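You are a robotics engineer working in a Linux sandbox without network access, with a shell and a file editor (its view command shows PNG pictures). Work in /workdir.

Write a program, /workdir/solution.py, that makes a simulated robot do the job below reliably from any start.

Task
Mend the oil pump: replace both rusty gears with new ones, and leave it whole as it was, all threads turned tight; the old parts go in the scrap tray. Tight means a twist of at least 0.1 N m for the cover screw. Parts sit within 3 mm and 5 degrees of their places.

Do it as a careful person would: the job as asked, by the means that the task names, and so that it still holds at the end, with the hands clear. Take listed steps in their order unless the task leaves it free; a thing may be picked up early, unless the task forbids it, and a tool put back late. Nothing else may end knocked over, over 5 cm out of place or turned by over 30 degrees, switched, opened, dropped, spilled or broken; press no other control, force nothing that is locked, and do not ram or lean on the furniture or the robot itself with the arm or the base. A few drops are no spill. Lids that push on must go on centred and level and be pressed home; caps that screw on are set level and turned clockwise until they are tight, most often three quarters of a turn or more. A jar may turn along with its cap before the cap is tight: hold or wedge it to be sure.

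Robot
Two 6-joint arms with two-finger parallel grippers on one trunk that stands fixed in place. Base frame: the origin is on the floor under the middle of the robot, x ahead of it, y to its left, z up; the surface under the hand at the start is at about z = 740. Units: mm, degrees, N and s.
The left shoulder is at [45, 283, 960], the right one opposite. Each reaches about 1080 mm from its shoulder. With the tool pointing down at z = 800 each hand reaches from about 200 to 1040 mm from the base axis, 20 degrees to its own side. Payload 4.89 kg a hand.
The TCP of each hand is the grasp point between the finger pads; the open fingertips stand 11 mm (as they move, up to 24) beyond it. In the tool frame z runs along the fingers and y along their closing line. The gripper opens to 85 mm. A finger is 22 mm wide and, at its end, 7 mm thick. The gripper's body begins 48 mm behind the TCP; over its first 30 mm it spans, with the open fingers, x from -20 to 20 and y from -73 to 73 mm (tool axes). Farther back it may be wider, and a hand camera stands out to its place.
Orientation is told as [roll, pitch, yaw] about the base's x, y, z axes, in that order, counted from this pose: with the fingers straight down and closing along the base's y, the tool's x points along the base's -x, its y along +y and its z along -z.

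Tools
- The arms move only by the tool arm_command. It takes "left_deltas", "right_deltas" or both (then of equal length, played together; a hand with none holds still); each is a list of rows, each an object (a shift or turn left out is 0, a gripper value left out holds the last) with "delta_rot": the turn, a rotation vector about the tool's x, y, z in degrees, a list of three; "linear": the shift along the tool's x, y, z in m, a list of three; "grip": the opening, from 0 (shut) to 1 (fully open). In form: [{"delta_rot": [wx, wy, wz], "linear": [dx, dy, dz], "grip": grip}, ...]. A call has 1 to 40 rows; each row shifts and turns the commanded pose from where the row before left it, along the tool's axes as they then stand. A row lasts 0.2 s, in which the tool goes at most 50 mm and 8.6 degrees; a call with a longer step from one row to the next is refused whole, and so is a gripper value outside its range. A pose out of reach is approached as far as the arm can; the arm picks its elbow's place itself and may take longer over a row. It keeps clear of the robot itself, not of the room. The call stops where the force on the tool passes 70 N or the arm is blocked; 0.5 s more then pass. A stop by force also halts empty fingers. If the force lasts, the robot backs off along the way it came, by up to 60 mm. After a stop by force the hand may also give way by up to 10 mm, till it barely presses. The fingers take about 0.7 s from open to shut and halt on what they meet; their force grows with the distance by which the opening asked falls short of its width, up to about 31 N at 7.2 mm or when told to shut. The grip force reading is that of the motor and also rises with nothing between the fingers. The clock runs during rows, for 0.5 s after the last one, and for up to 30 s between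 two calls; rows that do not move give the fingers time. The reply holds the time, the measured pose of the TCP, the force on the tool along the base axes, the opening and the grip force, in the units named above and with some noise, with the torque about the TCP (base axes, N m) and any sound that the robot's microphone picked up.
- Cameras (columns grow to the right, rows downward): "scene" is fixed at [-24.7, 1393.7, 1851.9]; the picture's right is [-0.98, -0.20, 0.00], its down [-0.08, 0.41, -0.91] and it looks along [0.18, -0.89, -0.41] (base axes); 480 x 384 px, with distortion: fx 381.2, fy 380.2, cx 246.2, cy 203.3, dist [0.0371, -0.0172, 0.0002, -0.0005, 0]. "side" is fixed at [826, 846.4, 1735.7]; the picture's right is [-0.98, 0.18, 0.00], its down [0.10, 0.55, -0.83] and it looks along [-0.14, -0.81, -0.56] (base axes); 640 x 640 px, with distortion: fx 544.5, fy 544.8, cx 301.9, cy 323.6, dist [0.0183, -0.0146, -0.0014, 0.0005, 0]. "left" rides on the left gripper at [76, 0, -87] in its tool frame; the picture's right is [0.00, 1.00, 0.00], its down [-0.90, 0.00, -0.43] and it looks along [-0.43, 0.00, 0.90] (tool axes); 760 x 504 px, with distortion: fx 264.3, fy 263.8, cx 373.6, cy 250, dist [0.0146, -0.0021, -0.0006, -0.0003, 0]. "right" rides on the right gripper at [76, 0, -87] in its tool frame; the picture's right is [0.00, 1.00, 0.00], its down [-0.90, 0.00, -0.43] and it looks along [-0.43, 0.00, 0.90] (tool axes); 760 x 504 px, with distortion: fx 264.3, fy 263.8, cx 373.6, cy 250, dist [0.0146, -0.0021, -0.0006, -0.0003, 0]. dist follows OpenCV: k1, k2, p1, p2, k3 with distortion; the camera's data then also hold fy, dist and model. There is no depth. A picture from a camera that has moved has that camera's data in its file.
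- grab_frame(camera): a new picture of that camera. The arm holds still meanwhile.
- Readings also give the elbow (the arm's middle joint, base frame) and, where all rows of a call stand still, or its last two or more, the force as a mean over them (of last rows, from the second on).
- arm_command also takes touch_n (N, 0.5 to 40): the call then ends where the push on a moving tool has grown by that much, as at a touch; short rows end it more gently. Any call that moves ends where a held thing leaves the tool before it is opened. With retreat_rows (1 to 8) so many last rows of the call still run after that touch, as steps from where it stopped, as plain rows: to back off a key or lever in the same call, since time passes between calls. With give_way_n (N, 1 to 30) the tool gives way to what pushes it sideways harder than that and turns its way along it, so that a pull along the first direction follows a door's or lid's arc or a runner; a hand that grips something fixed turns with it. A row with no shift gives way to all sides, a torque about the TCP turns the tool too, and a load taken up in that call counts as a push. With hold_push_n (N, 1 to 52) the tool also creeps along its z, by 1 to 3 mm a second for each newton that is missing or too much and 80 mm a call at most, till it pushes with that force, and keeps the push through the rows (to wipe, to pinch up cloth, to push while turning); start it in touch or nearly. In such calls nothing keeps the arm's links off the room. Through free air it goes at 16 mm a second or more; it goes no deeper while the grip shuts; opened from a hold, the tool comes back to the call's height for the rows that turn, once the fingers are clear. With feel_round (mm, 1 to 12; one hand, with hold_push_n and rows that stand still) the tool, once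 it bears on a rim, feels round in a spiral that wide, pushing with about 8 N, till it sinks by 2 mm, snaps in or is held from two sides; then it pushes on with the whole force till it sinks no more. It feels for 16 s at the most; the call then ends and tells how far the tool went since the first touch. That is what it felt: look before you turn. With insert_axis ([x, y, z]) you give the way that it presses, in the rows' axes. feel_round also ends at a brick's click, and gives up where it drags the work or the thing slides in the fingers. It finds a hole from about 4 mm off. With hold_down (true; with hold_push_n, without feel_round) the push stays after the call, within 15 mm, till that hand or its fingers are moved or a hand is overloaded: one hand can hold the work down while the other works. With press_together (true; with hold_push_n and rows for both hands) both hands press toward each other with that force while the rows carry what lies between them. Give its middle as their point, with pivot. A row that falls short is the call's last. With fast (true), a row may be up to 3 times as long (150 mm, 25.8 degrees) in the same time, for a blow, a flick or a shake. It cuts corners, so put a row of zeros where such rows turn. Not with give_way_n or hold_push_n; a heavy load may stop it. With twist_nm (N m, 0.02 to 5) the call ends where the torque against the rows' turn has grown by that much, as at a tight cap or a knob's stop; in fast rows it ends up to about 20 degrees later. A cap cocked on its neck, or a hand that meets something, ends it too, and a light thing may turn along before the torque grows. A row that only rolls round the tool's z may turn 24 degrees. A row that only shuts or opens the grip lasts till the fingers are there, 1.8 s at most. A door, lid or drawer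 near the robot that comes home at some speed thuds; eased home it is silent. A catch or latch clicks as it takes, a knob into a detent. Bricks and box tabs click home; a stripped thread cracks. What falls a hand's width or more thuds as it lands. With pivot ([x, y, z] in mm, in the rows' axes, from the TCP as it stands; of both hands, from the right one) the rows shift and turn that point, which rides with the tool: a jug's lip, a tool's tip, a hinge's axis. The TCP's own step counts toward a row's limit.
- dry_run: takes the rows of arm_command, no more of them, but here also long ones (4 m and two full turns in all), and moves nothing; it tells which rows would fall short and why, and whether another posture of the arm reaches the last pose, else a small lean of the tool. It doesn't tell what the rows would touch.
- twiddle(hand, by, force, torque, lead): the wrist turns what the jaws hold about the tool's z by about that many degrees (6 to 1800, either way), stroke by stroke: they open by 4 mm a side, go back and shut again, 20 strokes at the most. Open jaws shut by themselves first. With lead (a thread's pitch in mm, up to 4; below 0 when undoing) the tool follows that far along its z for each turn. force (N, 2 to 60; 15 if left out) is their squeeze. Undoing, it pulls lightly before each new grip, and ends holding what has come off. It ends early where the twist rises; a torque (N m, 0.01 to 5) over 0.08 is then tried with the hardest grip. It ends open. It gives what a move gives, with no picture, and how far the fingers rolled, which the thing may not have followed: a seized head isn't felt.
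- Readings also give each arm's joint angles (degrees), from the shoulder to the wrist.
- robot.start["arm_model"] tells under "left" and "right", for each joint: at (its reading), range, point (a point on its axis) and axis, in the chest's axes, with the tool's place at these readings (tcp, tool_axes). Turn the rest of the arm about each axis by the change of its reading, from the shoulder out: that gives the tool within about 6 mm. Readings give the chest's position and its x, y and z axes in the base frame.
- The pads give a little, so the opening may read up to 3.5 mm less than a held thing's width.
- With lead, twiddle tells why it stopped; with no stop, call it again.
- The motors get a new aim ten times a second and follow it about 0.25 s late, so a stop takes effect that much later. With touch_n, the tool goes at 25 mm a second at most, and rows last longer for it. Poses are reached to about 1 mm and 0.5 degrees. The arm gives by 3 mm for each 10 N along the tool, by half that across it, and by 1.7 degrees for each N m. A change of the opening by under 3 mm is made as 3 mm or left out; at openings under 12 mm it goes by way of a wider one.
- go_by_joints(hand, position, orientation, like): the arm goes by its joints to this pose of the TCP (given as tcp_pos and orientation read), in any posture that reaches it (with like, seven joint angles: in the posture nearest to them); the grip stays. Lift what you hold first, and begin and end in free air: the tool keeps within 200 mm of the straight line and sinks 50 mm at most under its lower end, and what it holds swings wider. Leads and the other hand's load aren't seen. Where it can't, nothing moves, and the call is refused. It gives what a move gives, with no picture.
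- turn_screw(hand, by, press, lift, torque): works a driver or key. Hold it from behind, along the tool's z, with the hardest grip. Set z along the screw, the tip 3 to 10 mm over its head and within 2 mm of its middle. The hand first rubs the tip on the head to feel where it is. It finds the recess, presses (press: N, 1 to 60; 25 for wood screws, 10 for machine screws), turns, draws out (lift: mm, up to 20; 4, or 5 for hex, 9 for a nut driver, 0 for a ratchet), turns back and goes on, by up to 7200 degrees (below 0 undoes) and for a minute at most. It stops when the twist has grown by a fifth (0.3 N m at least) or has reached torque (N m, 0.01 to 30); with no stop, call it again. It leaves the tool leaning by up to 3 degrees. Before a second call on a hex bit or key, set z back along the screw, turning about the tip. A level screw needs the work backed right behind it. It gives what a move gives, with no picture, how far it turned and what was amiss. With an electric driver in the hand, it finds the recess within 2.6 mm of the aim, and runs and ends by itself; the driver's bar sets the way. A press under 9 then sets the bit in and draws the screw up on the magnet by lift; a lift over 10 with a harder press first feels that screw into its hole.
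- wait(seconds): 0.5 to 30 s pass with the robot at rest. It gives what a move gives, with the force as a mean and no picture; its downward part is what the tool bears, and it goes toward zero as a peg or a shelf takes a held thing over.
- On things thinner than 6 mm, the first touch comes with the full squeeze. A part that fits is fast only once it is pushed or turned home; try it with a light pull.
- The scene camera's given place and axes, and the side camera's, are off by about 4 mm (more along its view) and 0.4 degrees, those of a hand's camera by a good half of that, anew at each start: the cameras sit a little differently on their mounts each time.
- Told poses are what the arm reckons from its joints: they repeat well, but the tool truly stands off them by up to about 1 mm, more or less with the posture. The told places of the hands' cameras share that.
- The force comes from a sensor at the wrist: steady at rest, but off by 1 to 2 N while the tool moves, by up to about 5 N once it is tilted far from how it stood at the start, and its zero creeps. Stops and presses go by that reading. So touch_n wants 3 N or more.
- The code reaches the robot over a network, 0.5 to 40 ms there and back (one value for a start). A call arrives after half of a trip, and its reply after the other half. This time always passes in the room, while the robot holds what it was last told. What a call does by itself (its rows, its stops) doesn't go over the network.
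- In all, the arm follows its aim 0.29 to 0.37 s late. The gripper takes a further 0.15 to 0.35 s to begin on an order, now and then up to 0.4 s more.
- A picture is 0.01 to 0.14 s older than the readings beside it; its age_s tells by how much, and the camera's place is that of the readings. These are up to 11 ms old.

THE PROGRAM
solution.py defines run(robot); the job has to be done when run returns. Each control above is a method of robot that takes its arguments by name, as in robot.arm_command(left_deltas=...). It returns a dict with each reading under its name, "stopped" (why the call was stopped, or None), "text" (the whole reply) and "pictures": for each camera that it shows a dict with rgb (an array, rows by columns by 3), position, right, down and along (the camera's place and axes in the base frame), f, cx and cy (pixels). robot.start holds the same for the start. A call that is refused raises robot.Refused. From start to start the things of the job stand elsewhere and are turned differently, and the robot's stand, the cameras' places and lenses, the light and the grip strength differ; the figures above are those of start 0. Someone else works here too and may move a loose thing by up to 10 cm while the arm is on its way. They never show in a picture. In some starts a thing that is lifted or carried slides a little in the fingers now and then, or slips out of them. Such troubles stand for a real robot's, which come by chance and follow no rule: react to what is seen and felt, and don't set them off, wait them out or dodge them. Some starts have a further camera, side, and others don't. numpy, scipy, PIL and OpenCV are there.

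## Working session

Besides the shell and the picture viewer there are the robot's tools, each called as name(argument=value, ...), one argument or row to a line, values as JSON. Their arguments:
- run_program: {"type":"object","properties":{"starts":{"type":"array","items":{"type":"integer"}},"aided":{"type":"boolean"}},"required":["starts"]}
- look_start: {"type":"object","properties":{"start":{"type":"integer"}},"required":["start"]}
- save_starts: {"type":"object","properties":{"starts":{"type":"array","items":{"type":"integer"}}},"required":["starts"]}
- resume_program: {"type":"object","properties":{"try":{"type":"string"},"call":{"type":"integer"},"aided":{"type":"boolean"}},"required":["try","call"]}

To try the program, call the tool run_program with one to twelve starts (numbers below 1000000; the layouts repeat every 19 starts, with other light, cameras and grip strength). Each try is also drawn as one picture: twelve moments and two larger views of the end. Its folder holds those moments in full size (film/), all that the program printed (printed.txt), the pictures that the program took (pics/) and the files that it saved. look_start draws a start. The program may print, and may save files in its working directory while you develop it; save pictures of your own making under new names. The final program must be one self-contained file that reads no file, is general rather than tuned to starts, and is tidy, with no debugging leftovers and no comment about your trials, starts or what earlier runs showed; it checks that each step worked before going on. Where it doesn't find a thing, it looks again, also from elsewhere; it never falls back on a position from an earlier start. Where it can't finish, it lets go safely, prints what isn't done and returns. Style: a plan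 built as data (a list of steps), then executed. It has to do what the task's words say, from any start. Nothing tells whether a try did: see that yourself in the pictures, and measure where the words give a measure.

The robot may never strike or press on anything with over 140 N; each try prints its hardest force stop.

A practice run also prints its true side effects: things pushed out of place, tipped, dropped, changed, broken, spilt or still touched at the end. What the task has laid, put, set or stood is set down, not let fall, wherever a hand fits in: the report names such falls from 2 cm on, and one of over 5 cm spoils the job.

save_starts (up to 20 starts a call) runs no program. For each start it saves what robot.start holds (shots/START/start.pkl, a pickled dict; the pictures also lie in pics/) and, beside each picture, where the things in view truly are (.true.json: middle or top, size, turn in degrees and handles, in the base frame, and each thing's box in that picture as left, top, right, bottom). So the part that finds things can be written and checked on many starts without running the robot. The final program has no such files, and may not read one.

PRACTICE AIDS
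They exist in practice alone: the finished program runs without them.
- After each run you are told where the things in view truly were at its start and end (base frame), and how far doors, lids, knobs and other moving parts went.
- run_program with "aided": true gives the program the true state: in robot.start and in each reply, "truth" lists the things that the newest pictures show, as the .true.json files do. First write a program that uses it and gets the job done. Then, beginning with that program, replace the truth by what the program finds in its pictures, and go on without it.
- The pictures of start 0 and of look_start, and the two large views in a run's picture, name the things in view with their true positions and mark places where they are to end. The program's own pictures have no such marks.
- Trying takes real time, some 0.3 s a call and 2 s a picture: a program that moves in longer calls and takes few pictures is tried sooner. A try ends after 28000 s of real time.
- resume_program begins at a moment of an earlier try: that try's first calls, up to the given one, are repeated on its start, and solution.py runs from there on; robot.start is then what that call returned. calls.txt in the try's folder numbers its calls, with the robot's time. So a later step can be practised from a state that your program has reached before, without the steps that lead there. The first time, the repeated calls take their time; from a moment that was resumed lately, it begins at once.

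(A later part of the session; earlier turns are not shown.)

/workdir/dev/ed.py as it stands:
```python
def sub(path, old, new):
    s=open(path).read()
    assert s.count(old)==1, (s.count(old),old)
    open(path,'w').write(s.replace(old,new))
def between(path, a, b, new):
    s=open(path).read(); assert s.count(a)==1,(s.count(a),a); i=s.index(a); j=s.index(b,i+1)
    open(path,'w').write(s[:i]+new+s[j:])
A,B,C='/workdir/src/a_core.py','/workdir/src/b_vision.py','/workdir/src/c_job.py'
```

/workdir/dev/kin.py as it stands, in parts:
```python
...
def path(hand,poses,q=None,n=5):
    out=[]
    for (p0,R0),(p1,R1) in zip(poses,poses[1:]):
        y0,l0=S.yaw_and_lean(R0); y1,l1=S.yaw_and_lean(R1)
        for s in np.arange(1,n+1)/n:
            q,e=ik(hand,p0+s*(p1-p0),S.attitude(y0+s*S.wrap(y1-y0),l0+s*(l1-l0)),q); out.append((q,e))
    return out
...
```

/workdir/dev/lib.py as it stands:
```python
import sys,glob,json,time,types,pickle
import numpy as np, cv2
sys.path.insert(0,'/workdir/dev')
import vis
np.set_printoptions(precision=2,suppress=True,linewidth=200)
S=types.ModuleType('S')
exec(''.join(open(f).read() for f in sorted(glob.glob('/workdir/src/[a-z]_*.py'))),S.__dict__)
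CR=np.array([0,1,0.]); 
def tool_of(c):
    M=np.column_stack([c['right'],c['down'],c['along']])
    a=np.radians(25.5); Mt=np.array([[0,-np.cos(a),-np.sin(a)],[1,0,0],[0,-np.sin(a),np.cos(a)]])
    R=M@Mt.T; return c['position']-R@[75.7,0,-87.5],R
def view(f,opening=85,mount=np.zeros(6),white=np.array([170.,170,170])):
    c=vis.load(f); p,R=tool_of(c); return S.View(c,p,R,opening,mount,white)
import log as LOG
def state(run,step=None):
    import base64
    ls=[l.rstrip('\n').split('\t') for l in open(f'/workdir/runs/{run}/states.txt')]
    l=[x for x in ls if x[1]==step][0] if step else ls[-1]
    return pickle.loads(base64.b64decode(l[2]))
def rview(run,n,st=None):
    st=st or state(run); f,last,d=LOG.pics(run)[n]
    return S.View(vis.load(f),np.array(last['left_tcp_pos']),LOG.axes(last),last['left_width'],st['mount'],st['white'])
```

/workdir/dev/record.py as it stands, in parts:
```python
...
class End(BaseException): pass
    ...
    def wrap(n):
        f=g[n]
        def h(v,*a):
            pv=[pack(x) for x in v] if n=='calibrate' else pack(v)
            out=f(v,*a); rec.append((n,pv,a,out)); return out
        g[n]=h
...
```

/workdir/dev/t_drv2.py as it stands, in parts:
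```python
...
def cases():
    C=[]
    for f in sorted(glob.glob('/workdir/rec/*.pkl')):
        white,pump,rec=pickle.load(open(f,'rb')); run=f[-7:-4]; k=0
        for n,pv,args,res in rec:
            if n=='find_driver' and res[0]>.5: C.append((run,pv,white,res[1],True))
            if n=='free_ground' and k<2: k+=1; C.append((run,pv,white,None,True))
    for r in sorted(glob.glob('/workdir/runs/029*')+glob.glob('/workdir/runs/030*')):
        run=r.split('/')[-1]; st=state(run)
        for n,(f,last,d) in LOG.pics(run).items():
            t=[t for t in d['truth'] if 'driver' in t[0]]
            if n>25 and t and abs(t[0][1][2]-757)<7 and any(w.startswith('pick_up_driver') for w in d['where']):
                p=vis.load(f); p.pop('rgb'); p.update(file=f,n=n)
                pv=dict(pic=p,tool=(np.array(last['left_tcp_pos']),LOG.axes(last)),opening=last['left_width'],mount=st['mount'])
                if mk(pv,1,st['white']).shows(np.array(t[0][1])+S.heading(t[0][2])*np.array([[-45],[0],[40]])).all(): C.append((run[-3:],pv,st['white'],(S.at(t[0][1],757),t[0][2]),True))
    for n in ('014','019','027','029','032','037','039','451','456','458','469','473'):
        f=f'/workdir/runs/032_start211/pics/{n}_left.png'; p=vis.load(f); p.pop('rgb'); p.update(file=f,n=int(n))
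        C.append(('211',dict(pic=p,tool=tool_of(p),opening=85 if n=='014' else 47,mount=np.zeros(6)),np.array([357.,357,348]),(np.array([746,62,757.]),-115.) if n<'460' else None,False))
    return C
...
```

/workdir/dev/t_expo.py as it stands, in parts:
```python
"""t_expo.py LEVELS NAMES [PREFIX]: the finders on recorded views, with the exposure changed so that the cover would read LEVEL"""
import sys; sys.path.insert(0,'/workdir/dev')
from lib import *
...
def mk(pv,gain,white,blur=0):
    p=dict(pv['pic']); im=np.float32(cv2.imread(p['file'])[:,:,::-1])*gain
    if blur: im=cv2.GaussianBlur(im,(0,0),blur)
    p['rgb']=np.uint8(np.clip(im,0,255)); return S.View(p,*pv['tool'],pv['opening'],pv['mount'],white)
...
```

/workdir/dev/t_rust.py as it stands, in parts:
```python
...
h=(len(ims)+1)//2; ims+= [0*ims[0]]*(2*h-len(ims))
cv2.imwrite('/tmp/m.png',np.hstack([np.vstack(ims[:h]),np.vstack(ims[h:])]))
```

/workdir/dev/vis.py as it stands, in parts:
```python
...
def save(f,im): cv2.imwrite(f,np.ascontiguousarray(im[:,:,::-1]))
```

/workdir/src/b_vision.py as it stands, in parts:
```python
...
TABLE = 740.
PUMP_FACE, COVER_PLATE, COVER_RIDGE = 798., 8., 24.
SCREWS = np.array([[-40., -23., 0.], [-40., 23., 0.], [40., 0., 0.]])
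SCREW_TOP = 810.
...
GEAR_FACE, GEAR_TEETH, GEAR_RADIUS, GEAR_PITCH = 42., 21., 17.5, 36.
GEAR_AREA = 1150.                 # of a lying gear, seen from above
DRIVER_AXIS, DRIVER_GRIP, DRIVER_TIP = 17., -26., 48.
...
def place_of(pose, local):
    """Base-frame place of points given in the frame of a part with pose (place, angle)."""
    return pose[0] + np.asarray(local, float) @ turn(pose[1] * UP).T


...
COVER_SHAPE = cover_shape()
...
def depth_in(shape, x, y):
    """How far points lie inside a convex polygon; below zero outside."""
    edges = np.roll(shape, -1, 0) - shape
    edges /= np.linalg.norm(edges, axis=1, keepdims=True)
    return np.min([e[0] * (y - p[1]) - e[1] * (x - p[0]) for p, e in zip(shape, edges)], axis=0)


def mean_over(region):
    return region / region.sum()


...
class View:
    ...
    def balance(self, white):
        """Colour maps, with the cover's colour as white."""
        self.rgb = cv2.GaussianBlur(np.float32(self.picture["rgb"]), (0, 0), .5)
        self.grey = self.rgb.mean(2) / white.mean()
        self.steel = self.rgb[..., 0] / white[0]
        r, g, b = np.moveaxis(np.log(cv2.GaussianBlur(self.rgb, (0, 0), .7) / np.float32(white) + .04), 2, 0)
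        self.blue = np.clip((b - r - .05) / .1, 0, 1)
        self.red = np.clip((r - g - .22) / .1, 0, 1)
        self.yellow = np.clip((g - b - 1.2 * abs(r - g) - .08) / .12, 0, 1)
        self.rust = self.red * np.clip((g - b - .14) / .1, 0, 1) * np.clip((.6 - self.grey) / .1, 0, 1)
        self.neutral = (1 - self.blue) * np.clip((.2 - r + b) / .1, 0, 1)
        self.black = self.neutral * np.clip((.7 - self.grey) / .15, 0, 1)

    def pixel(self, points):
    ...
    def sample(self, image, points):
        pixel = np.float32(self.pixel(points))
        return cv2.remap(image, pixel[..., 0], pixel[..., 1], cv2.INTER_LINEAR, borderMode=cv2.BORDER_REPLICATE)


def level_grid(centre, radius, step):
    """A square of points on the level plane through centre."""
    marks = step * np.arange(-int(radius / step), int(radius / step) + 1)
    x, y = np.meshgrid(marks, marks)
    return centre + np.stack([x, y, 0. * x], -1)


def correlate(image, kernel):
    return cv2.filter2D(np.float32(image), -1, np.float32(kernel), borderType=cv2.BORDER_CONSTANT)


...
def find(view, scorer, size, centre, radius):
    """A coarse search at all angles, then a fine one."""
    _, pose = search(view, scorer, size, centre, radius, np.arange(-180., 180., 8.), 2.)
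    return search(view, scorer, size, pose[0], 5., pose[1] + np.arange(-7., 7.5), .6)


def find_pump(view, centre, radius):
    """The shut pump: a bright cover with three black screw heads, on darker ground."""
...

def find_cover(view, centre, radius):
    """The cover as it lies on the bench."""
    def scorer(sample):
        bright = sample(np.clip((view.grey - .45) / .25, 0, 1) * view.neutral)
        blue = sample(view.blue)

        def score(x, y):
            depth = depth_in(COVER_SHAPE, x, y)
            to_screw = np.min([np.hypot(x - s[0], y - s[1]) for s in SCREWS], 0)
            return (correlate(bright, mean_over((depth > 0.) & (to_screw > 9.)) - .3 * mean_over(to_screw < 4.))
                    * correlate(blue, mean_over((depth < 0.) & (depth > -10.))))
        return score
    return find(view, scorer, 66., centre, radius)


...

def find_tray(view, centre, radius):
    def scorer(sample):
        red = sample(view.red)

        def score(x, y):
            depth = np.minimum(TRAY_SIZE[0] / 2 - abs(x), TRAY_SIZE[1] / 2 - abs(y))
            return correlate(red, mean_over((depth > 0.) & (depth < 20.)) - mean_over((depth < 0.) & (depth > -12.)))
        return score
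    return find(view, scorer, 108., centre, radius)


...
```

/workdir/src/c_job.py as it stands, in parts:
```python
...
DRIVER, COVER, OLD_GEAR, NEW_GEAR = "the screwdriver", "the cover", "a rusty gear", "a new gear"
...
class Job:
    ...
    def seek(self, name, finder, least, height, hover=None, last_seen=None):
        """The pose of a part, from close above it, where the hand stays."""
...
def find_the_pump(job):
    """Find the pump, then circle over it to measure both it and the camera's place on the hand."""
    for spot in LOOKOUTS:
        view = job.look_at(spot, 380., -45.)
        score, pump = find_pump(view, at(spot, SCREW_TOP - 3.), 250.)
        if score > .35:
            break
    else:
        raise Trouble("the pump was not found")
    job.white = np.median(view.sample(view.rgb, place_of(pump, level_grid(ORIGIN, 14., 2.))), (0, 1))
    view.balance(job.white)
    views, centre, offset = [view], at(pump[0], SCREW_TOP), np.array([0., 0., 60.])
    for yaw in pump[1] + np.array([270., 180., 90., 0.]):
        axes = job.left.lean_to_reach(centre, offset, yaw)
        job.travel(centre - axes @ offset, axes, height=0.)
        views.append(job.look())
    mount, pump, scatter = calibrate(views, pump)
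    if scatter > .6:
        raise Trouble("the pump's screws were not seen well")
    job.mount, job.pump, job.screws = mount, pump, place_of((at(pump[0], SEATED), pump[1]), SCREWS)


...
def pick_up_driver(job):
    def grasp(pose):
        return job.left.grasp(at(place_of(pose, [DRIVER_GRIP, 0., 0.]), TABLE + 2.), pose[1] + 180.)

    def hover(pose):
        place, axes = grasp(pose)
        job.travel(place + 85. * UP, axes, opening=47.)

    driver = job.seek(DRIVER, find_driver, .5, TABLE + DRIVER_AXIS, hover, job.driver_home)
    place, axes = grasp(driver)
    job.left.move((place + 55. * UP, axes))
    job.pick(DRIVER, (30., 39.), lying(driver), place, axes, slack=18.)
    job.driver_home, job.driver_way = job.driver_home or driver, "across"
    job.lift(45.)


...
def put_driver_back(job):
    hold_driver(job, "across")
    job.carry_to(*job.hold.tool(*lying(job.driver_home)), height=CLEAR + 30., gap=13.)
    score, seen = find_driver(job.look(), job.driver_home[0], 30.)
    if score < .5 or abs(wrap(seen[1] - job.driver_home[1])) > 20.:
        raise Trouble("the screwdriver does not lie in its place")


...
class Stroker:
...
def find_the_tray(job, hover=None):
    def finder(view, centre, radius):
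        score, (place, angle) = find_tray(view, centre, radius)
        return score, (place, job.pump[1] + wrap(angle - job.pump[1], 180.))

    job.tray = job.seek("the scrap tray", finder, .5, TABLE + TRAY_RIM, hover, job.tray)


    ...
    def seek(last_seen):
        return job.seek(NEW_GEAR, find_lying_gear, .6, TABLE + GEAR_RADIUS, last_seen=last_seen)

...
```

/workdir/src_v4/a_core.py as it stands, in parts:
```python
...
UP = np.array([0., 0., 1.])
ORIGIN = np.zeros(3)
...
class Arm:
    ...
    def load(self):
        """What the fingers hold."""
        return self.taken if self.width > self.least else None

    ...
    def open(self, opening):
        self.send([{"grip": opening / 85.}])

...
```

```bash
cd /workdir && cat > /tmp/e2.py <<'EOF'
import sys
sys.path.insert(0, '/workdir/dev')
from ed import *
sub(B, '''        """Colour maps, with the cover's colour as white."""
        self.rgb = cv2.GaussianBlur(np.float32(self.picture["rgb"]), (0, 0), .5)
        self.grey = self.rgb.mean(2) / white.mean()
        self.steel = self.rgb[..., 0] / white[0]
''', '''        """Colour maps, with the cover's colour as white. Where the picture is burnt out, colours are lost."""
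        self.rgb = cv2.GaussianBlur(np.float32(self.picture["rgb"]), (0, 0), .5)
        self.grey, shade = self.rgb.mean(2) / min(white.mean(), 255.), self.rgb.mean(2) / white.mean()
        self.steel = self.rgb[..., 0] / white[0]
        self.burnt = np.clip((self.rgb.min(2) - 205.) / 30., 0, 1) * (self.rgb.max(2) > 248.)
''')
sub(B, "np.clip((.6 - self.grey) / .1, 0, 1)", "np.clip((.6 - shade) / .1, 0, 1)")
sub(B, "np.clip((.7 - self.grey) / .15, 0, 1)", "np.clip((.7 - shade) / .15, 0, 1)")
between(B, "def find_cover(view", "def find_tray(", '''def measure_white(view, pump):
    """The cover's colour; if that is burnt out, it is reckoned from the pump's grey foot."""
    cover, foot = (np.median(view.sample(view.rgb, place_of(pump, patch)), (0, 1))
                   for patch in (level_grid(ORIGIN, 14., 2.), FOOT_PATCH + (TABLE - pump[0][2]) * UP))
    return cover if cover.max() < 245. else np.maximum(cover, foot / FOOT_COLOUR)


def find_cover(view, centre, radius):
    """The cover as it lies on the bench."""
    def scorer(sample):
        bright = sample(np.clip((view.grey - .45) / .25, 0, 1) * view.neutral)
        bench, dark = sample(np.maximum(view.blue, .5 * view.burnt)), sample(view.black)

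        def score(x, y):
            depth = depth_in(COVER_SHAPE, x, y)
            to_screw = np.min([np.hypot(x - s[0], y - s[1]) for s in SCREWS], 0)
            return (correlate(bright, mean_over((depth > 0.) & (to_screw > 9.)))
                    * correlate(bench, mean_over((depth < 0.) & (depth > -10.)))
                    * np.minimum(.4 + correlate(dark, mean_over(to_screw < 4.)), 1.))
        return score
    return find(view, scorer, 66., centre, radius)


def find_driver(view, centre, radius):
    """The lying screwdriver: yellow cap, black handle, yellow collar. Its x axis points at the tip."""
    def scorer(sample):
        yellow, black = sample(view.yellow), sample(view.black)
        pale = np.maximum(yellow, .6 * sample(view.burnt))
        ground = sample(np.minimum(view.blue + view.red + view.burnt, 1), 5.5)

        def score(x, y):
            half = np.interp(x, [-51., -48., -43., -24., -9., 5.], [0., 11., 17., 17., 13., 13.], left=-1, right=-1)
            body, front = abs(y) < half, (x > 14.) & (x < DRIVER_TIP - 3.)
            cap, collar = mean_over(body & (x < -43.)), mean_over(body & (x > -9.))
            handle = mean_over(body & (x >= -43.) & (x <= -9.))
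            around = mean_over(~body & (x > -58.) & (x < 12.) & (abs(y) < 24.))
            shaft = mean_over(front & (abs(abs(y) - 8.) < 3.)) - mean_over(front & (abs(y) < 2.5))
            marks = np.maximum([correlate(pale, (cap + 2 * collar) / 3) - .7 * correlate(yellow, handle + around),
                                correlate(black, handle - around), correlate(ground, shaft)], 0.)
            return np.cbrt(marks[0] * marks[1] * (.08 + .92 * marks[2]))
        return score
    return find(view, scorer, 62., centre, radius)


''')
sub(B, '''SCREWS = np.array(''', '''FOOT_PATCH = np.array([[[x, y, 5.] for x in range(-52, 53, 2)] for y in range(-40, -33)])
FOOT_COLOUR = np.array([.456, .463, .482])      # as a share of the cover's
SCREWS = np.array(''')
sub(C, '''    job.white = np.median(view.sample(view.rgb, place_of(pump, level_grid(ORIGIN, 14., 2.))), (0, 1))
''', '''    job.white = measure_white(view, pump)
''')
sub(C, "job.seek(DRIVER, find_driver, .5, TABLE", "job.seek(DRIVER, find_driver, .52, TABLE")
sub(C, "    if score < .5 or abs(wrap(seen[1] - job.driver_home[1])) > 20.:", "    if score < .4 or abs(wrap(seen[1] - job.driver_home[1])) > 20.:")
EOF
python3 /tmp/e2.py && python3 - <<'EOF'
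import sys; sys.path.insert(0,'/workdir/dev')
from lib import *
v=view('/workdir/runs/032_start211/pics/002_left.png'); s,p=S.find_pump(v,np.array([740,20,807.]),250.); print(S.measure_white(v,p))
EOF
time python3 dev/t_expo.py 0,270,355 find_pump,find_cover,find_tip,fit_outline,count_scrap,find_new_gear,neg
```

```text
[358.2 356.3 350.8]
== level 0
find_pump      n  44 score 0.31(131:220) 0.35 0.51 0.56  off 0.00 max 0.00(115:2) ang 0.0 neg 4: 0.28 max 0.29(132:226)
find_tip       n 111 score 0.67(132:99) 0.69 0.73 0.78  off 0.00 max 0.00(115:41) ang 0.0 
find_cover     n  24 score 0.92(129:219) 0.93 0.94 0.95  off 1.00 max 1.98(130:148) ang 0.0 neg 47: 0.34 max 0.55(118:134)
count_scrap    n  24 score 0.83(116:166) 0.85 0.96 1.02  off 0.04 max 0.30(131:184) ang 0.0 
find_new_gear  n  50 score 0.52(116:208) 0.66 0.73 0.84  off 0.00 max 0.00(115:187) ang 0.0 neg 13: 0.00 max 0.33(130:201)
fit_outline    n  12 score 0.63(129:226) 0.65 0.74 0.88  off 0.00 max 0.00(115:228) ang 0.0 
== level 270
find_pump      n  44 score 0.30(121:221) 0.31 0.48 0.52  off 0.00 max 0.85(116:127) ang 1.0 neg 4: 0.27 max 0.28(132:226)
find_tip       n 111 score 0.67(132:99) 0.70 0.74 0.86  off 0.00 max 0.81(115:275) ang 0.0 
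find_cover     n  24 score 0.23(121:223) 0.59 0.94 0.96  off 1.24 max 114.24(121:147) ang 17.0 neg 47: 0.35 max 0.63(126:130)
count_scrap    n  24 score 0.73(116:166) 0.81 0.94 1.04  off 0.08 max 0.48(116:179) ang 0.0 
find_new_gear  n  50 score 0.58(116:208) 0.67 0.73 0.84  off 0.00 max 135.09(126:184) ang 16.3 neg 13: 0.00 max 0.33(130:201)
fit_outline    n  12 score 0.63(127:225) 0.63 0.69 0.87  off 0.13 max 0.70(116:234) ang 0.5 
== level 355
find_pump      n  44 score 0.25(126:224) 0.27 0.40 0.45  off 0.60 max 9.95(131:2) ang 149.0 neg 4: 0.23 max 0.25(132:226)
find_tip       n 111 score 0.42(116:272) 0.56 0.72 0.86  off 0.76 max 9.23(116:287) ang 0.0 
find_cover     n  24 score 0.34(121:147) 0.58 0.94 0.96  off 0.85 max 105.06(121:223) ang 179.0 neg 47: 0.47 max 0.70(127:132)
count_scrap    n  24 score 0.73(116:166) 0.81 0.94 1.04  off 0.07 max 0.48(116:179) ang 0.0 
find_new_gear  n  50 score 0.57(116:210) 0.64 0.72 0.84  off 0.00 max 135.09(126:184) ang 16.3 neg 13: 0.00 max 0.33(130:201)
fit_outline    n  12 score 0.52(129:226) 0.53 0.61 0.83  off 0.46 max 2.05(116:234) ang 2.4 
real	4m35.138s
user	8m42.703s
sys	0m1.727s
```

```bash
cd /workdir && cat > /tmp/e3.py <<'EOF'
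import sys
sys.path.insert(0, '/workdir/dev')
from ed import *
sub(B, '''        r, g, b = np.moveaxis(np.log(cv2.GaussianBlur(self.rgb, (0, 0), .7) / np.float32(white) + .04), 2, 0)
''', '''        share = self.rgb / np.float32(white)
        share = np.where(self.rgb > 248., share.max(2, keepdims=True), share)
        r, g, b = np.moveaxis(np.log(cv2.GaussianBlur(share, (0, 0), .7) + .04), 2, 0)
''')
sub(B, "GEAR_AREA = 1150.                 # of a lying gear, seen from above", "GEAR_AREA = 1000.                 # of a lying gear, seen from above")
EOF
python3 /tmp/e3.py && time python3 dev/t_expo.py 270,355,0b1.2 find_cover,count_scrap,find_driver,find_tray,find_tip,seated_gear,find_new_gear; python3 dev/build.py
```

```text
== level 270
find_driver    n  37 score 0.58(116:384) 0.64 0.75 0.84  off 0.60 max 1.52(132:12) ang 1.0 
find_tip       n 111 score 0.67(132:99) 0.70 0.74 0.86  off 0.00 max 0.81(115:275) ang 0.0 
seated_gear    n  56 score 0.67(132:177) 0.68 0.78 0.84  off 0.00 max 0.25(121:155) ang 0.1 neg 72: 0.00 max 0.00(115:131)
find_cover     n  24 score 0.93(130:148) 0.93 0.94 0.96  off 1.13 max 2.15(130:148) ang 1.0 
find_tray      n  74 score 0.52(128:180) 0.52 0.97 0.97  off 0.00 max 0.60(115:164) ang 1.0 neg 10: 0.25 max 0.39(128:156)
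count_scrap    n  24 score 0.84(116:166) 0.93 1.09 1.19  off 0.11 max 0.38(130:180) ang 0.0 
find_new_gear  n  50 score 0.58(116:208) 0.67 0.73 0.84  off 0.00 max 135.09(126:184) ang 16.3 neg 13: 0.00 max 0.33(130:201)
== level 355
find_driver    n  37 score 0.48(116:12) 0.57 0.70 0.78  off 0.60 max 1.90(126:12) ang 2.0 
find_tip       n 111 score 0.42(116:272) 0.56 0.72 0.86  off 0.76 max 9.23(116:287) ang 0.0 
seated_gear    n  56 score 0.66(132:177) 0.67 0.78 0.84  off 0.00 max 0.25(115:159) ang 0.1 neg 72: 0.00 max 0.00(115:131)
find_cover     n  24 score 0.93(130:148) 0.94 0.95 0.96  off 0.71 max 1.98(130:148) ang 1.0 
find_tray      n  74 score 0.51(132:169) 0.52 0.93 0.97  off 0.00 max 1.34(132:158) ang 4.0 neg 10: 0.27 max 0.38(128:156)
count_scrap    n  24 score 0.84(116:166) 0.93 1.08 1.19  off 0.11 max 0.38(130:180) ang 0.0 
find_new_gear  n  50 score 0.57(116:210) 0.64 0.72 0.84  off 0.00 max 135.09(126:184) ang 16.3 neg 13: 0.00 max 0.33(130:201)
== level 0b1.2
find_driver    n  37 score 0.65(128:12) 0.74 0.82 0.88  off 0.00 max 0.85(131:366) ang 1.0 
find_tip       n 111 score 0.62(132:253) 0.65 0.69 0.74  off 0.34 max 0.75(123:42) ang 0.0 
seated_gear    n  56 score 0.65(131:173) 0.65 0.78 0.84  off 0.00 max 0.35(129:215) ang 0.1 neg 72: 0.00 max 0.00(115:131)
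find_cover     n  24 score 0.92(129:147) 0.93 0.94 0.95  off 1.13 max 1.98(130:148) ang 0.0 
find_tray      n  74 score 0.52(126:174) 0.52 0.97 0.97  off 0.00 max 0.60(115:164) ang 1.0 neg 10: 0.25 max 0.39(128:156)
count_scrap    n  24 score 0.95(116:166) 0.98 1.10 1.17  off 0.10 max 0.33(130:180) ang 0.0 
find_new_gear  n  50 score 0.39(116:208) 0.60 0.67 0.83  off 0.00 max 0.35(116:208) ang 0.3 neg 13: 0.00 max 0.31(128:224)
UNDEFINED x in top
UNDEFINED i in top
unused reach in calibrate
unused heads in misses
unused on_face in usable
real	3m37.558s
user	6m54.067s
sys	0m1.753s
```

```bash
cd /workdir && cat > /tmp/w.py <<'EOF'
import sys; sys.path.insert(0,'/workdir/dev')
from t_expo import *
ims=[]
for f in sorted(glob.glob('/workdir/rec/*.pkl')):
    white,pump,rec=pickle.load(open(f,'rb')); run=f[-7:-4]
    print(run,*['%d:%.2f(%d)'%(pv['pic']['n'],res[0],a[1]) for n,pv,a,res in rec if n=='find_tray'])
    for n,pv,a,res in rec:
        if n=='find_tray' and res[0]<.6 and run in('126','128') and len(ims)<6:
            v=mk(pv,1,white); im=v.picture['rgb'].copy()
            q=v.pixel(S.place_of(res[1],[[-55,-75,0],[55,-75,0],[55,75,0],[-55,75,0]])).astype(np.int32); cv2.polylines(im,[q],True,(0,255,0),1); cv2.putText(im,'%s:%d %.2f'%(run,pv['pic']['n'],res[0]),(5,20),0,.7,(255,255,0),2); ims.append(im)
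ims+=[0*ims[0]]*(6-len(ims))
vis.save('/tmp/m.png',cv2.resize(np.vstack([np.hstack(ims[:3]),np.hstack(ims[3:])]),None,fx=.6,fy=.6,interpolation=cv2.INTER_AREA))
EOF
python3 /tmp/w.py
```

```text
115 153:0.22(220) 155:0.88(220) 157:0.97(110) 164:0.53(110) 170:0.97(110) 177:0.53(110) 183:0.97(110)
116 149:0.35(220) 151:0.97(220) 153:0.97(110) 160:0.52(110) 166:0.97(110) 173:0.53(110) 179:0.97(110)
118 156:0.24(220) 158:0.90(220) 160:0.97(110) 167:0.53(110) 173:0.97(110) 180:0.52(110) 186:0.97(110)
121 149:0.20(220) 151:0.96(220) 153:0.97(110) 160:0.53(110) 166:0.97(110) 173:0.53(110) 179:0.97(110)
123 150:0.22(220) 152:0.96(220) 154:0.97(110) 161:0.52(110) 167:0.97(110) 174:0.52(110) 180:0.97(110)
126 150:0.30(220) 152:0.94(220) 154:0.97(110) 161:0.53(110) 167:0.97(110) 174:0.52(110) 180:0.97(110)
127 146:0.65(220) 148:0.97(110) 150:0.97(110) 157:0.53(110) 163:0.97(110) 170:0.53(110) 176:0.97(110)
128 156:0.39(220) 158:0.97(220) 160:0.97(110) 167:0.53(110) 173:0.97(110) 180:0.52(110) 186:0.97(110)
129 149:0.19(220) 151:0.92(220) 153:0.97(110) 160:0.52(110) 166:0.97(110) 173:0.52(110) 179:0.97(110)
130 150:0.26(220) 152:0.86(220) 154:0.97(110) 161:0.53(110) 167:0.97(110) 174:0.52(110) 180:0.97(110)
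131 154:0.38(220) 156:0.84(220) 158:0.97(110) 165:0.55(110) 171:0.97(110) 178:0.53(110) 184:0.97(110)
132 158:0.54(220) 160:0.97(110) 162:0.97(110) 169:0.52(110) 175:0.97(110) 182:0.53(110) 188:0.97(110)
```

View /tmp/m.png

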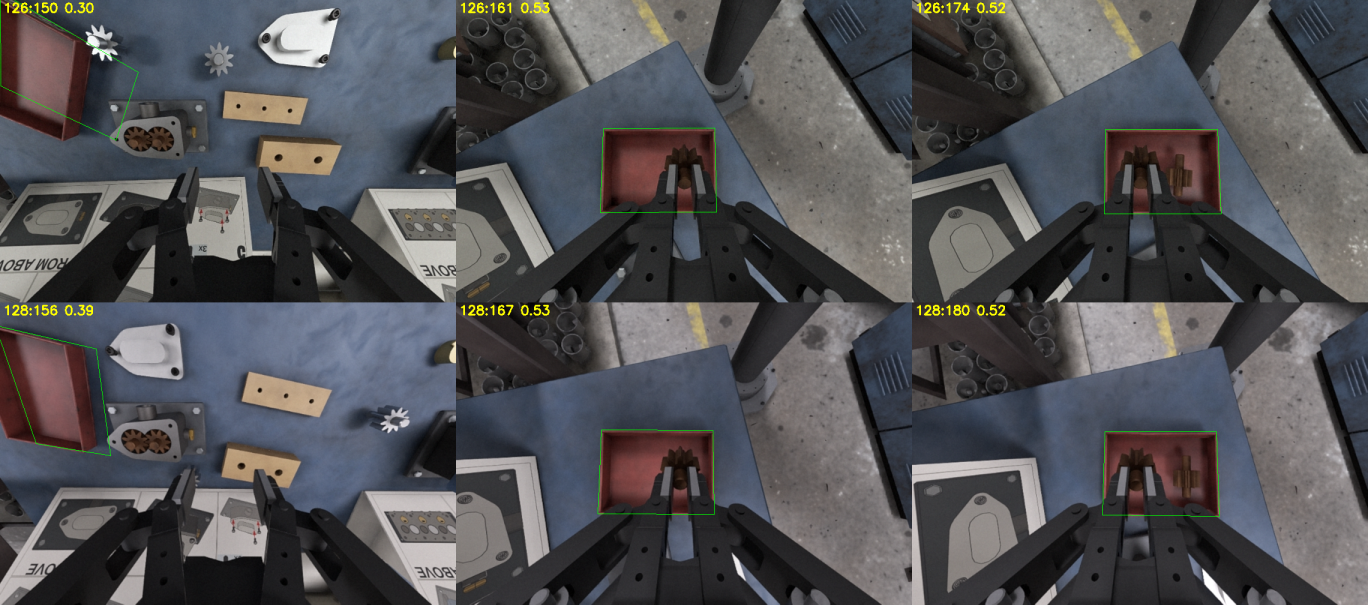

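```bash
cd /workdir && python3 - <<'EOF'
import sys
sys.path.insert(0, '/workdir/dev')
from ed import *
sub(C, 'job.seek("the scrap tray", finder, .5,', 'job.seek("the scrap tray", finder, .4,')
EOF
python3 dev/build.py
```

```text
UNDEFINED x in top
UNDEFINED i in top
unused reach in calibrate
unused heads in misses
unused on_face in usable
```

run_program(
  starts=[201,203,206,210,211,315,369,364],
  aided=true,
)

```text
start 201: the program ran to its end; ended at 975 s after 370 calls; force stops 0; side effects: none; picture: runs/038_start201/film.png
truly, at the start (base frame, mm): new gear middle [719.0, 66.0, 768.0], turned -166.0 degrees; new gear middle [1043.0, 87.0, 768.0], turned -140.0 degrees; pump cover middle [761.0, -74.0, 810.0], turned -135.0 degrees; cover screw middle [733.0, -102.0, 800.0], turned -135.0 degrees; scrap tray top [574.0, -191.0, 744.0], turned -161.0 degrees; scrap tray middle [574.0, -191.0, 755.0], turned -161.0 degrees; leaflet middle [911.0, -205.0, 873.0], turned -132.0 degrees
truly, at the end (base frame, mm): new gear middle [775.0, -60.0, 784.0], turned -134.0 degrees; new gear middle [753.0, -82.0, 784.0], turned -116.0 degrees; pump cover middle [761.0, -74.0, 810.0], turned -135.0 degrees; cover screw middle [773.0, -29.0, 800.0], turned -17.0 degrees; cover screw middle [805.0, -62.0, 800.0], turned 84.0 degrees; cover screw middle [733.0, -102.0, 800.0], turned 84.0 degrees; rusty gear middle [575.0, -164.0, 761.0], turned -83.0 degrees; rusty gear middle [596.0, -223.0, 761.0], turned -76.0 degrees; scrap tray top [574.0, -191.0, 744.0], turned -161.0 degrees; stubby screwdriver middle [866.0, 175.0, 756.0], turned -116.0 degrees; screw block middle [864.0, 68.0, 747.0], turned -139.0 degrees; precombustion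 cup middle [975.0, 298.0, 749.0], turned -75.0 degrees; gear block middle [911.0, 20.0, 755.0], turned -135.0 degrees; scrap tray middle [574.0, -191.0, 755.0], turned -161.0 degrees; precombustion cup middle [1030.0, 337.0, 749.0], turned -155.0 degrees; leaflet middle [911.0, -205.0, 873.0], turned -132.0 degrees
The pump is mended.
calls 370 real 1566 s

start 203: the program ran to its end; ended at 1031 s after 385 calls; force stops 0; side effects: none; picture: runs/038_start203/film.png
truly, at the start (base frame, mm): new gear middle [1012.0, 200.0, 768.0], turned 13.0 degrees; new gear middle [741.0, 24.0, 768.0], turned 135.0 degrees; pump cover middle [796.0, -38.0, 810.0], turned -135.0 degrees; cover screw middle [768.0, -66.0, 800.0], turned -135.0 degrees; scrap tray top [642.0, -77.0, 744.0], turned -150.0 degrees; scrap tray middle [642.0, -77.0, 755.0], turned -150.0 degrees
truly, at the end (base frame, mm): new gear middle [788.0, -46.0, 784.0], turned 28.0 degrees; new gear middle [810.0, -25.0, 784.0], turned 153.0 degrees; pump cover middle [796.0, -38.0, 810.0], turned -136.0 degrees; cover screw middle [808.0, 6.0, 800.0], turned -14.0 degrees; cover screw middle [841.0, -26.0, 800.0], turned 75.0 degrees; cover screw middle [768.0, -66.0, 800.0], turned 81.0 degrees; rusty gear middle [631.0, -46.0, 762.0], turned -145.0 degrees; rusty gear middle [662.0, -103.0, 761.0], turned -61.0 degrees; scrap tray top [642.0, -77.0, 744.0], turned -150.0 degrees; stubby screwdriver middle [846.0, 196.0, 756.0], turned -107.0 degrees; leaflet middle [880.0, -254.0, 873.0], turned -137.0 degrees; screw block middle [903.0, 96.0, 747.0], turned -138.0 degrees; precombustion cup middle [1011.0, 333.0, 749.0], turned -75.0 degrees; gear block middle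 [1024.0, 30.0, 755.0], turned -122.0 degrees; scrap tray middle [642.0, -77.0, 755.0], turned -150.0 degrees; precombustion cup middle [1065.0, 372.0, 749.0], turned -155.0 degrees
tighten screw 2: the screwdriver does not sit straight in the hand
   at call 317 t 840
The pump is mended.
calls 385 real 1660 s

start 206: the program ran to its end; ended at 1017 s after 385 calls; force stops 0; side effects: none; picture: runs/038_start206/film.png
truly, at the start (base frame, mm): new gear middle [912.0, 52.0, 768.0], turned 24.0 degrees; new gear middle [772.0, 151.0, 768.0], turned -136.0 degrees; pump cover middle [796.0, 33.0, 810.0], turned -135.0 degrees; cover screw middle [808.0, 77.0, 800.0], turned -135.0 degrees; cover screw middle [841.0, 45.0, 800.0], turned -135.0 degrees; cover screw middle [768.0, 4.0, 800.0], turned -135.0 degrees; scrap tray top [695.0, -86.0, 744.0], turned -133.0 degrees; scrap tray middle [695.0, -86.0, 755.0], turned -133.0 degrees; stubby screwdriver middle [873.0, 276.0, 756.0], turned -153.0 degrees
truly, at the end (base frame, mm): new gear middle [788.0, 24.0, 784.0], turned 63.0 degrees; new gear middle [810.0, 46.0, 784.0], turned -99.0 degrees; pump cover middle [796.0, 32.0, 810.0], turned -136.0 degrees; cover screw middle [808.0, 77.0, 800.0], turned -9.0 degrees; cover screw middle [841.0, 45.0, 800.0], turned 92.0 degrees; cover screw middle [768.0, 4.0, 800.0], turned 87.0 degrees; rusty gear middle [670.0, -55.0, 761.0], turned 150.0 degrees; rusty gear middle [721.0, -102.0, 761.0], turned -49.0 degrees; scrap tray top [695.0, -86.0, 744.0], turned -133.0 degrees; stubby screwdriver middle [876.0, 275.0, 756.0], turned -155.0 degrees; screw block middle [933.0, 222.0, 747.0], turned -131.0 degrees; precombustion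 cup middle [1011.0, 404.0, 749.0], turned -75.0 degrees; gear block middle [985.0, 133.0, 755.0], turned -129.0 degrees; scrap tray middle [695.0, -86.0, 755.0], turned -133.0 degrees; precombustion cup middle [1065.0, 443.0, 749.0], turned -155.0 degrees; leaflet middle [939.0, -128.0, 873.0], turned -136.0 degrees
The pump is mended.
calls 385 real 1640 s

start 210: the program ran to its end; ended at 1192 s after 492 calls; force stops 0; side effects: none; picture: runs/038_start210/film.png
truly, at the start (base frame, mm): new gear middle [708.0, 43.0, 768.0], turned -159.0 degrees; new gear middle [978.0, 203.0, 768.0], turned 134.0 degrees; pump cover middle [761.0, -3.0, 810.0], turned -135.0 degrees; cover screw middle [773.0, 42.0, 800.0], turned -135.0 degrees; cover screw middle [805.0, 9.0, 800.0], turned -135.0 degrees; cover screw middle [733.0, -31.0, 800.0], turned -135.0 degrees; scrap tray top [631.0, -123.0, 744.0], turned -139.0 degrees; stubby screwdriver middle [837.0, 207.0, 756.0], turned -137.0 degrees; screw block middle [870.0, 156.0, 747.0], turned -135.0 degrees; gear block middle [923.0, 106.0, 755.0], turned -139.0 degrees; scrap tray middle [631.0, -123.0, 755.0], turned -139.0 degrees; precombustion cup middle [975.0, 369.0, 749.0], turned -75.0 degrees; leaflet middle [868.0, -171.0, 873.0], turned -136.0 degrees
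truly, at the end (base frame, mm): new gear middle [753.0, -11.0, 784.0], turned 168.0 degrees; new gear middle [774.0, 11.0, 784.0], turned 157.0 degrees; pump cover middle [761.0, -3.0, 810.0], turned -135.0 degrees; cover screw middle [773.0, 42.0, 800.0], turned 101.0 degrees; cover screw middle [805.0, 9.0, 800.0], turned 94.0 degrees; cover screw middle [733.0, -31.0, 800.0], turned 86.0 degrees; rusty gear middle [621.0, -99.0, 761.0], turned -52.0 degrees; rusty gear middle [654.0, -144.0, 761.0], turned -50.0 degrees; scrap tray top [631.0, -123.0, 744.0], turned -139.0 degrees; stubby screwdriver middle [838.0, 205.0, 756.0], turned -139.0 degrees; screw block middle [870.0, 156.0, 747.0], turned -135.0 degrees; gear block middle [923.0, 106.0, 755.0], turned -139.0 degrees; scrap tray middle [631.0, -123.0, 755.0], turned -139.0 degrees; leaflet middle [868.0, -171.0, 873.0], turned -136.0 degrees; precombustion cup middle [975.0, 369.0, 749.0], turned -75.0 degrees; precombustion cup middle [1030.0, 408.0, 749.0], turned -155.0 degrees
fit new gear 1: a new gear slipped out of the left hand
   at call 195 t 546
fit new gear 2: a new gear slipped out of the left hand
   at call 254 t 640
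The pump is mended.
calls 492 real 1963 s

start 211: the program ran to its end; ended at 1129 s after 435 calls; force stops 0; side effects: none; picture: runs/038_start211/film.png
truly, at the start (base frame, mm): new gear middle [1023.0, 128.0, 768.0], turned 175.0 degrees; new gear middle [653.0, -22.0, 768.0], turned -53.0 degrees; pump cover middle [761.0, -74.0, 810.0], turned -135.0 degrees; cover screw middle [773.0, -29.0, 800.0], turned -135.0 degrees; cover screw middle [805.0, -62.0, 800.0], turned -135.0 degrees; cover screw middle [733.0, -102.0, 800.0], turned -135.0 degrees; scrap tray top [629.0, -159.0, 744.0], turned -152.0 degrees; scrap tray middle [629.0, -159.0, 755.0], turned -152.0 degrees; stubby screwdriver middle [746.0, 65.0, 756.0], turned -114.0 degrees; leaflet middle [890.0, -225.0, 873.0], turned -134.0 degrees; screw block middle [875.0, 124.0, 747.0], turned -145.0 degrees
truly, at the end (base frame, mm): new gear middle [753.0, -82.0, 784.0], turned -151.0 degrees; new gear middle [775.0, -60.0, 784.0], turned -29.0 degrees; pump cover middle [761.0, -74.0, 810.0], turned -136.0 degrees; cover screw middle [773.0, -29.0, 800.0], turned 95.0 degrees; cover screw middle [805.0, -62.0, 800.0], turned -80.0 degrees; cover screw middle [733.0, -102.0, 800.0], turned 77.0 degrees; rusty gear middle [616.0, -125.0, 761.0], turned 118.0 degrees; rusty gear middle [652.0, -185.0, 761.0], turned -63.0 degrees; scrap tray top [629.0, -159.0, 744.0], turned -152.0 degrees; stubby screwdriver middle [741.0, 67.0, 754.0], turned -121.0 degrees; screw block middle [880.0, 123.0, 747.0], turned -143.0 degrees; gear block middle [935.0, 50.0, 755.0], turned -134.0 degrees; scrap tray middle [629.0, -159.0, 755.0], turned -152.0 degrees; leaflet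 middle [890.0, -225.0, 873.0], turned -134.0 degrees; precombustion cup middle [975.0, 298.0, 749.0], turned -75.0 degrees; precombustion cup middle [1030.0, 337.0, 749.0], turned -155.0 degrees
take up the screwdriver: the screwdriver slipped out of the left hand
   at call 19 t 31
undo screw 3: the screwdriver does not sit straight in the hand
   at call 121 t 375
The pump is mended.
calls 435 real 1736 s

start 315: the program ran to its end; ended at 988 s after 368 calls; force stops 0; side effects: none; picture: runs/038_start315/film.png
truly, at the start (base frame, mm): new gear middle [719.0, 67.0, 768.0], turned -166.0 degrees; new gear middle [1043.0, 87.0, 768.0], turned -140.0 degrees; pump cover middle [761.0, -73.0, 810.0], turned -135.0 degrees; cover screw middle [773.0, -29.0, 800.0], turned -135.0 degrees; cover screw middle [805.0, -61.0, 800.0], turned -135.0 degrees; cover screw middle [733.0, -102.0, 800.0], turned -135.0 degrees; scrap tray top [574.0, -191.0, 744.0], turned -161.0 degrees; scrap tray middle [574.0, -191.0, 755.0], turned -161.0 degrees; stubby screwdriver middle [863.0, 177.0, 756.0], turned -115.0 degrees; screw block middle [864.0, 69.0, 747.0], turned -139.0 degrees; leaflet middle [911.0, -205.0, 873.0], turned -132.0 degrees; gear block middle [911.0, 20.0, 755.0], turned -135.0 degrees
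truly, at the end (base frame, mm): new gear middle [775.0, -60.0, 784.0], turned -135.0 degrees; new gear middle [753.0, -82.0, 784.0], turned -117.0 degrees; pump cover middle [761.0, -74.0, 810.0], turned -134.0 degrees; cover screw middle [773.0, -29.0, 800.0], turned 73.0 degrees; cover screw middle [805.0, -61.0, 800.0], turned -4.0 degrees; cover screw middle [733.0, -102.0, 800.0], turned 67.0 degrees; rusty gear middle [571.0, -160.0, 762.0], turned -165.0 degrees; rusty gear middle [588.0, -220.0, 761.0], turned -72.0 degrees; scrap tray top [574.0, -191.0, 744.0], turned -161.0 degrees; stubby screwdriver middle [865.0, 176.0, 756.0], turned -118.0 degrees; screw block middle [864.0, 69.0, 747.0], turned -139.0 degrees; precombustion cup middle [975.0, 298.0, 749.0], turned -75.0 degrees; gear block middle [911.0, 20.0, 755.0], turned -135.0 degrees; scrap tray middle [574.0, -191.0, 755.0], turned -161.0 degrees; precombustion cup middle [1030.0, 337.0, 749.0], turned -155.0 degrees; leaflet middle [911.0, -205.0, 873.0], turned -132.0 degrees
The pump is mended.
calls 368 real 1592 s

start 369: the program ran to its end; ended at 1084 s after 413 calls; force stops 0; side effects: none; picture: runs/038_start369/film.png
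truly, at the start (base frame, mm): new gear middle [729.0, 151.0, 768.0], turned 74.0 degrees; new gear middle [676.0, 122.0, 768.0], turned -141.0 degrees; pump cover middle [796.0, 33.0, 810.0], turned -135.0 degrees; cover screw middle [808.0, 77.0, 800.0], turned -135.0 degrees; cover screw middle [841.0, 45.0, 800.0], turned -135.0 degrees; cover screw middle [768.0, 4.0, 800.0], turned -135.0 degrees; scrap tray top [617.0, -78.0, 744.0], turned -149.0 degrees; scrap tray middle [617.0, -78.0, 755.0], turned -149.0 degrees; leaflet middle [975.0, -93.0, 873.0], turned -137.0 degrees; stubby screwdriver middle [819.0, 248.0, 756.0], turned -113.0 degrees
truly, at the end (base frame, mm): new gear middle [810.0, 46.0, 784.0], turned 79.0 degrees; new gear middle [788.0, 24.0, 784.0], turned -116.0 degrees; pump cover middle [796.0, 32.0, 810.0], turned -134.0 degrees; cover screw middle [808.0, 77.0, 800.0], turned 81.0 degrees; cover screw middle [841.0, 45.0, 800.0], turned 79.0 degrees; cover screw middle [768.0, 4.0, 800.0], turned 86.0 degrees; rusty gear middle [610.0, -47.0, 761.0], turned -37.0 degrees; rusty gear middle [648.0, -111.0, 761.0], turned -59.0 degrees; scrap tray top [617.0, -78.0, 744.0], turned -149.0 degrees; stubby screwdriver middle [823.0, 248.0, 756.0], turned -114.0 degrees; screw block middle [887.0, 187.0, 747.0], turned -135.0 degrees; gear block middle [978.0, 152.0, 755.0], turned -136.0 degrees; scrap tray middle [617.0, -78.0, 755.0], turned -149.0 degrees; precombustion cup middle [1011.0, 404.0, 749.0], turned -75.0 degrees; leaflet middle [975.0, -93.0, 873.0], turned -137.0 degrees
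tighten screw 1: the screwdriver does not sit straight in the hand
   at call 302 t 768
The pump is mended.
calls 413 real 1739 s

start 364: the program ran to its end; ended at 1214 s after 471 calls; force stops 0; side effects: none; picture: runs/038_start364/film.png
truly, at the start (base frame, mm): new gear middle [698.0, 86.0, 768.0], turned 46.0 degrees; new gear middle [889.0, 210.0, 768.0], turned 177.0 degrees; pump cover middle [725.0, -38.0, 810.0], turned -135.0 degrees; cover screw middle [738.0, 7.0, 800.0], turned -135.0 degrees; cover screw middle [770.0, -26.0, 800.0], turned -135.0 degrees; cover screw middle [697.0, -66.0, 800.0], turned -135.0 degrees; scrap tray top [538.0, -112.0, 744.0], turned -155.0 degrees; leaflet middle [848.0, -194.0, 873.0], turned -135.0 degrees; stubby screwdriver middle [730.0, 178.0, 756.0], turned -136.0 degrees; scrap tray middle [538.0, -112.0, 755.0], turned -155.0 degrees; screw block middle [844.0, 155.0, 747.0], turned -132.0 degrees; rod heater timer middle [800.0, -764.0, 1050.0], turned to 0.0 degrees (shut 0.0, open 90.0)
truly, at the end (base frame, mm): new gear middle [739.0, -24.0, 784.0], turned 80.0 degrees; new gear middle [718.0, -46.0, 784.0], turned -147.0 degrees; pump cover middle [726.0, -38.0, 810.0], turned -135.0 degrees; cover screw middle [738.0, 7.0, 800.0], turned 42.0 degrees; cover screw middle [770.0, -26.0, 800.0], turned -121.0 degrees; cover screw middle [697.0, -66.0, 800.0], turned -114.0 degrees; rusty gear middle [525.0, -74.0, 761.0], turned 120.0 degrees; rusty gear middle [560.0, -138.0, 761.0], turned -70.0 degrees; scrap tray top [538.0, -112.0, 744.0], turned -155.0 degrees; stubby screwdriver middle [732.0, 177.0, 756.0], turned -137.0 degrees; screw block middle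 [844.0, 155.0, 747.0], turned -132.0 degrees; gear block middle [883.0, 81.0, 755.0], turned -134.0 degrees; leaflet middle [848.0, -194.0, 873.0], turned -135.0 degrees; scrap tray middle [538.0, -112.0, 755.0], turned -155.0 degrees; precombustion cup middle [940.0, 333.0, 749.0], turned -75.0 degrees; precombustion cup middle [995.0, 373.0, 749.0], turned -155.0 degrees
truly, parts that move: rod heater timer turns from 0 (shut) to 90 (open) degrees: 0 at the start, 0 to 0 on the way, 0 at the end
take the cover off: the cover slipped out of the left hand
   at call 140 t 438
take the cover off: the cover is stuck
   at call 156 t 464
The pump is mended.
calls 471 real 1935 s
```

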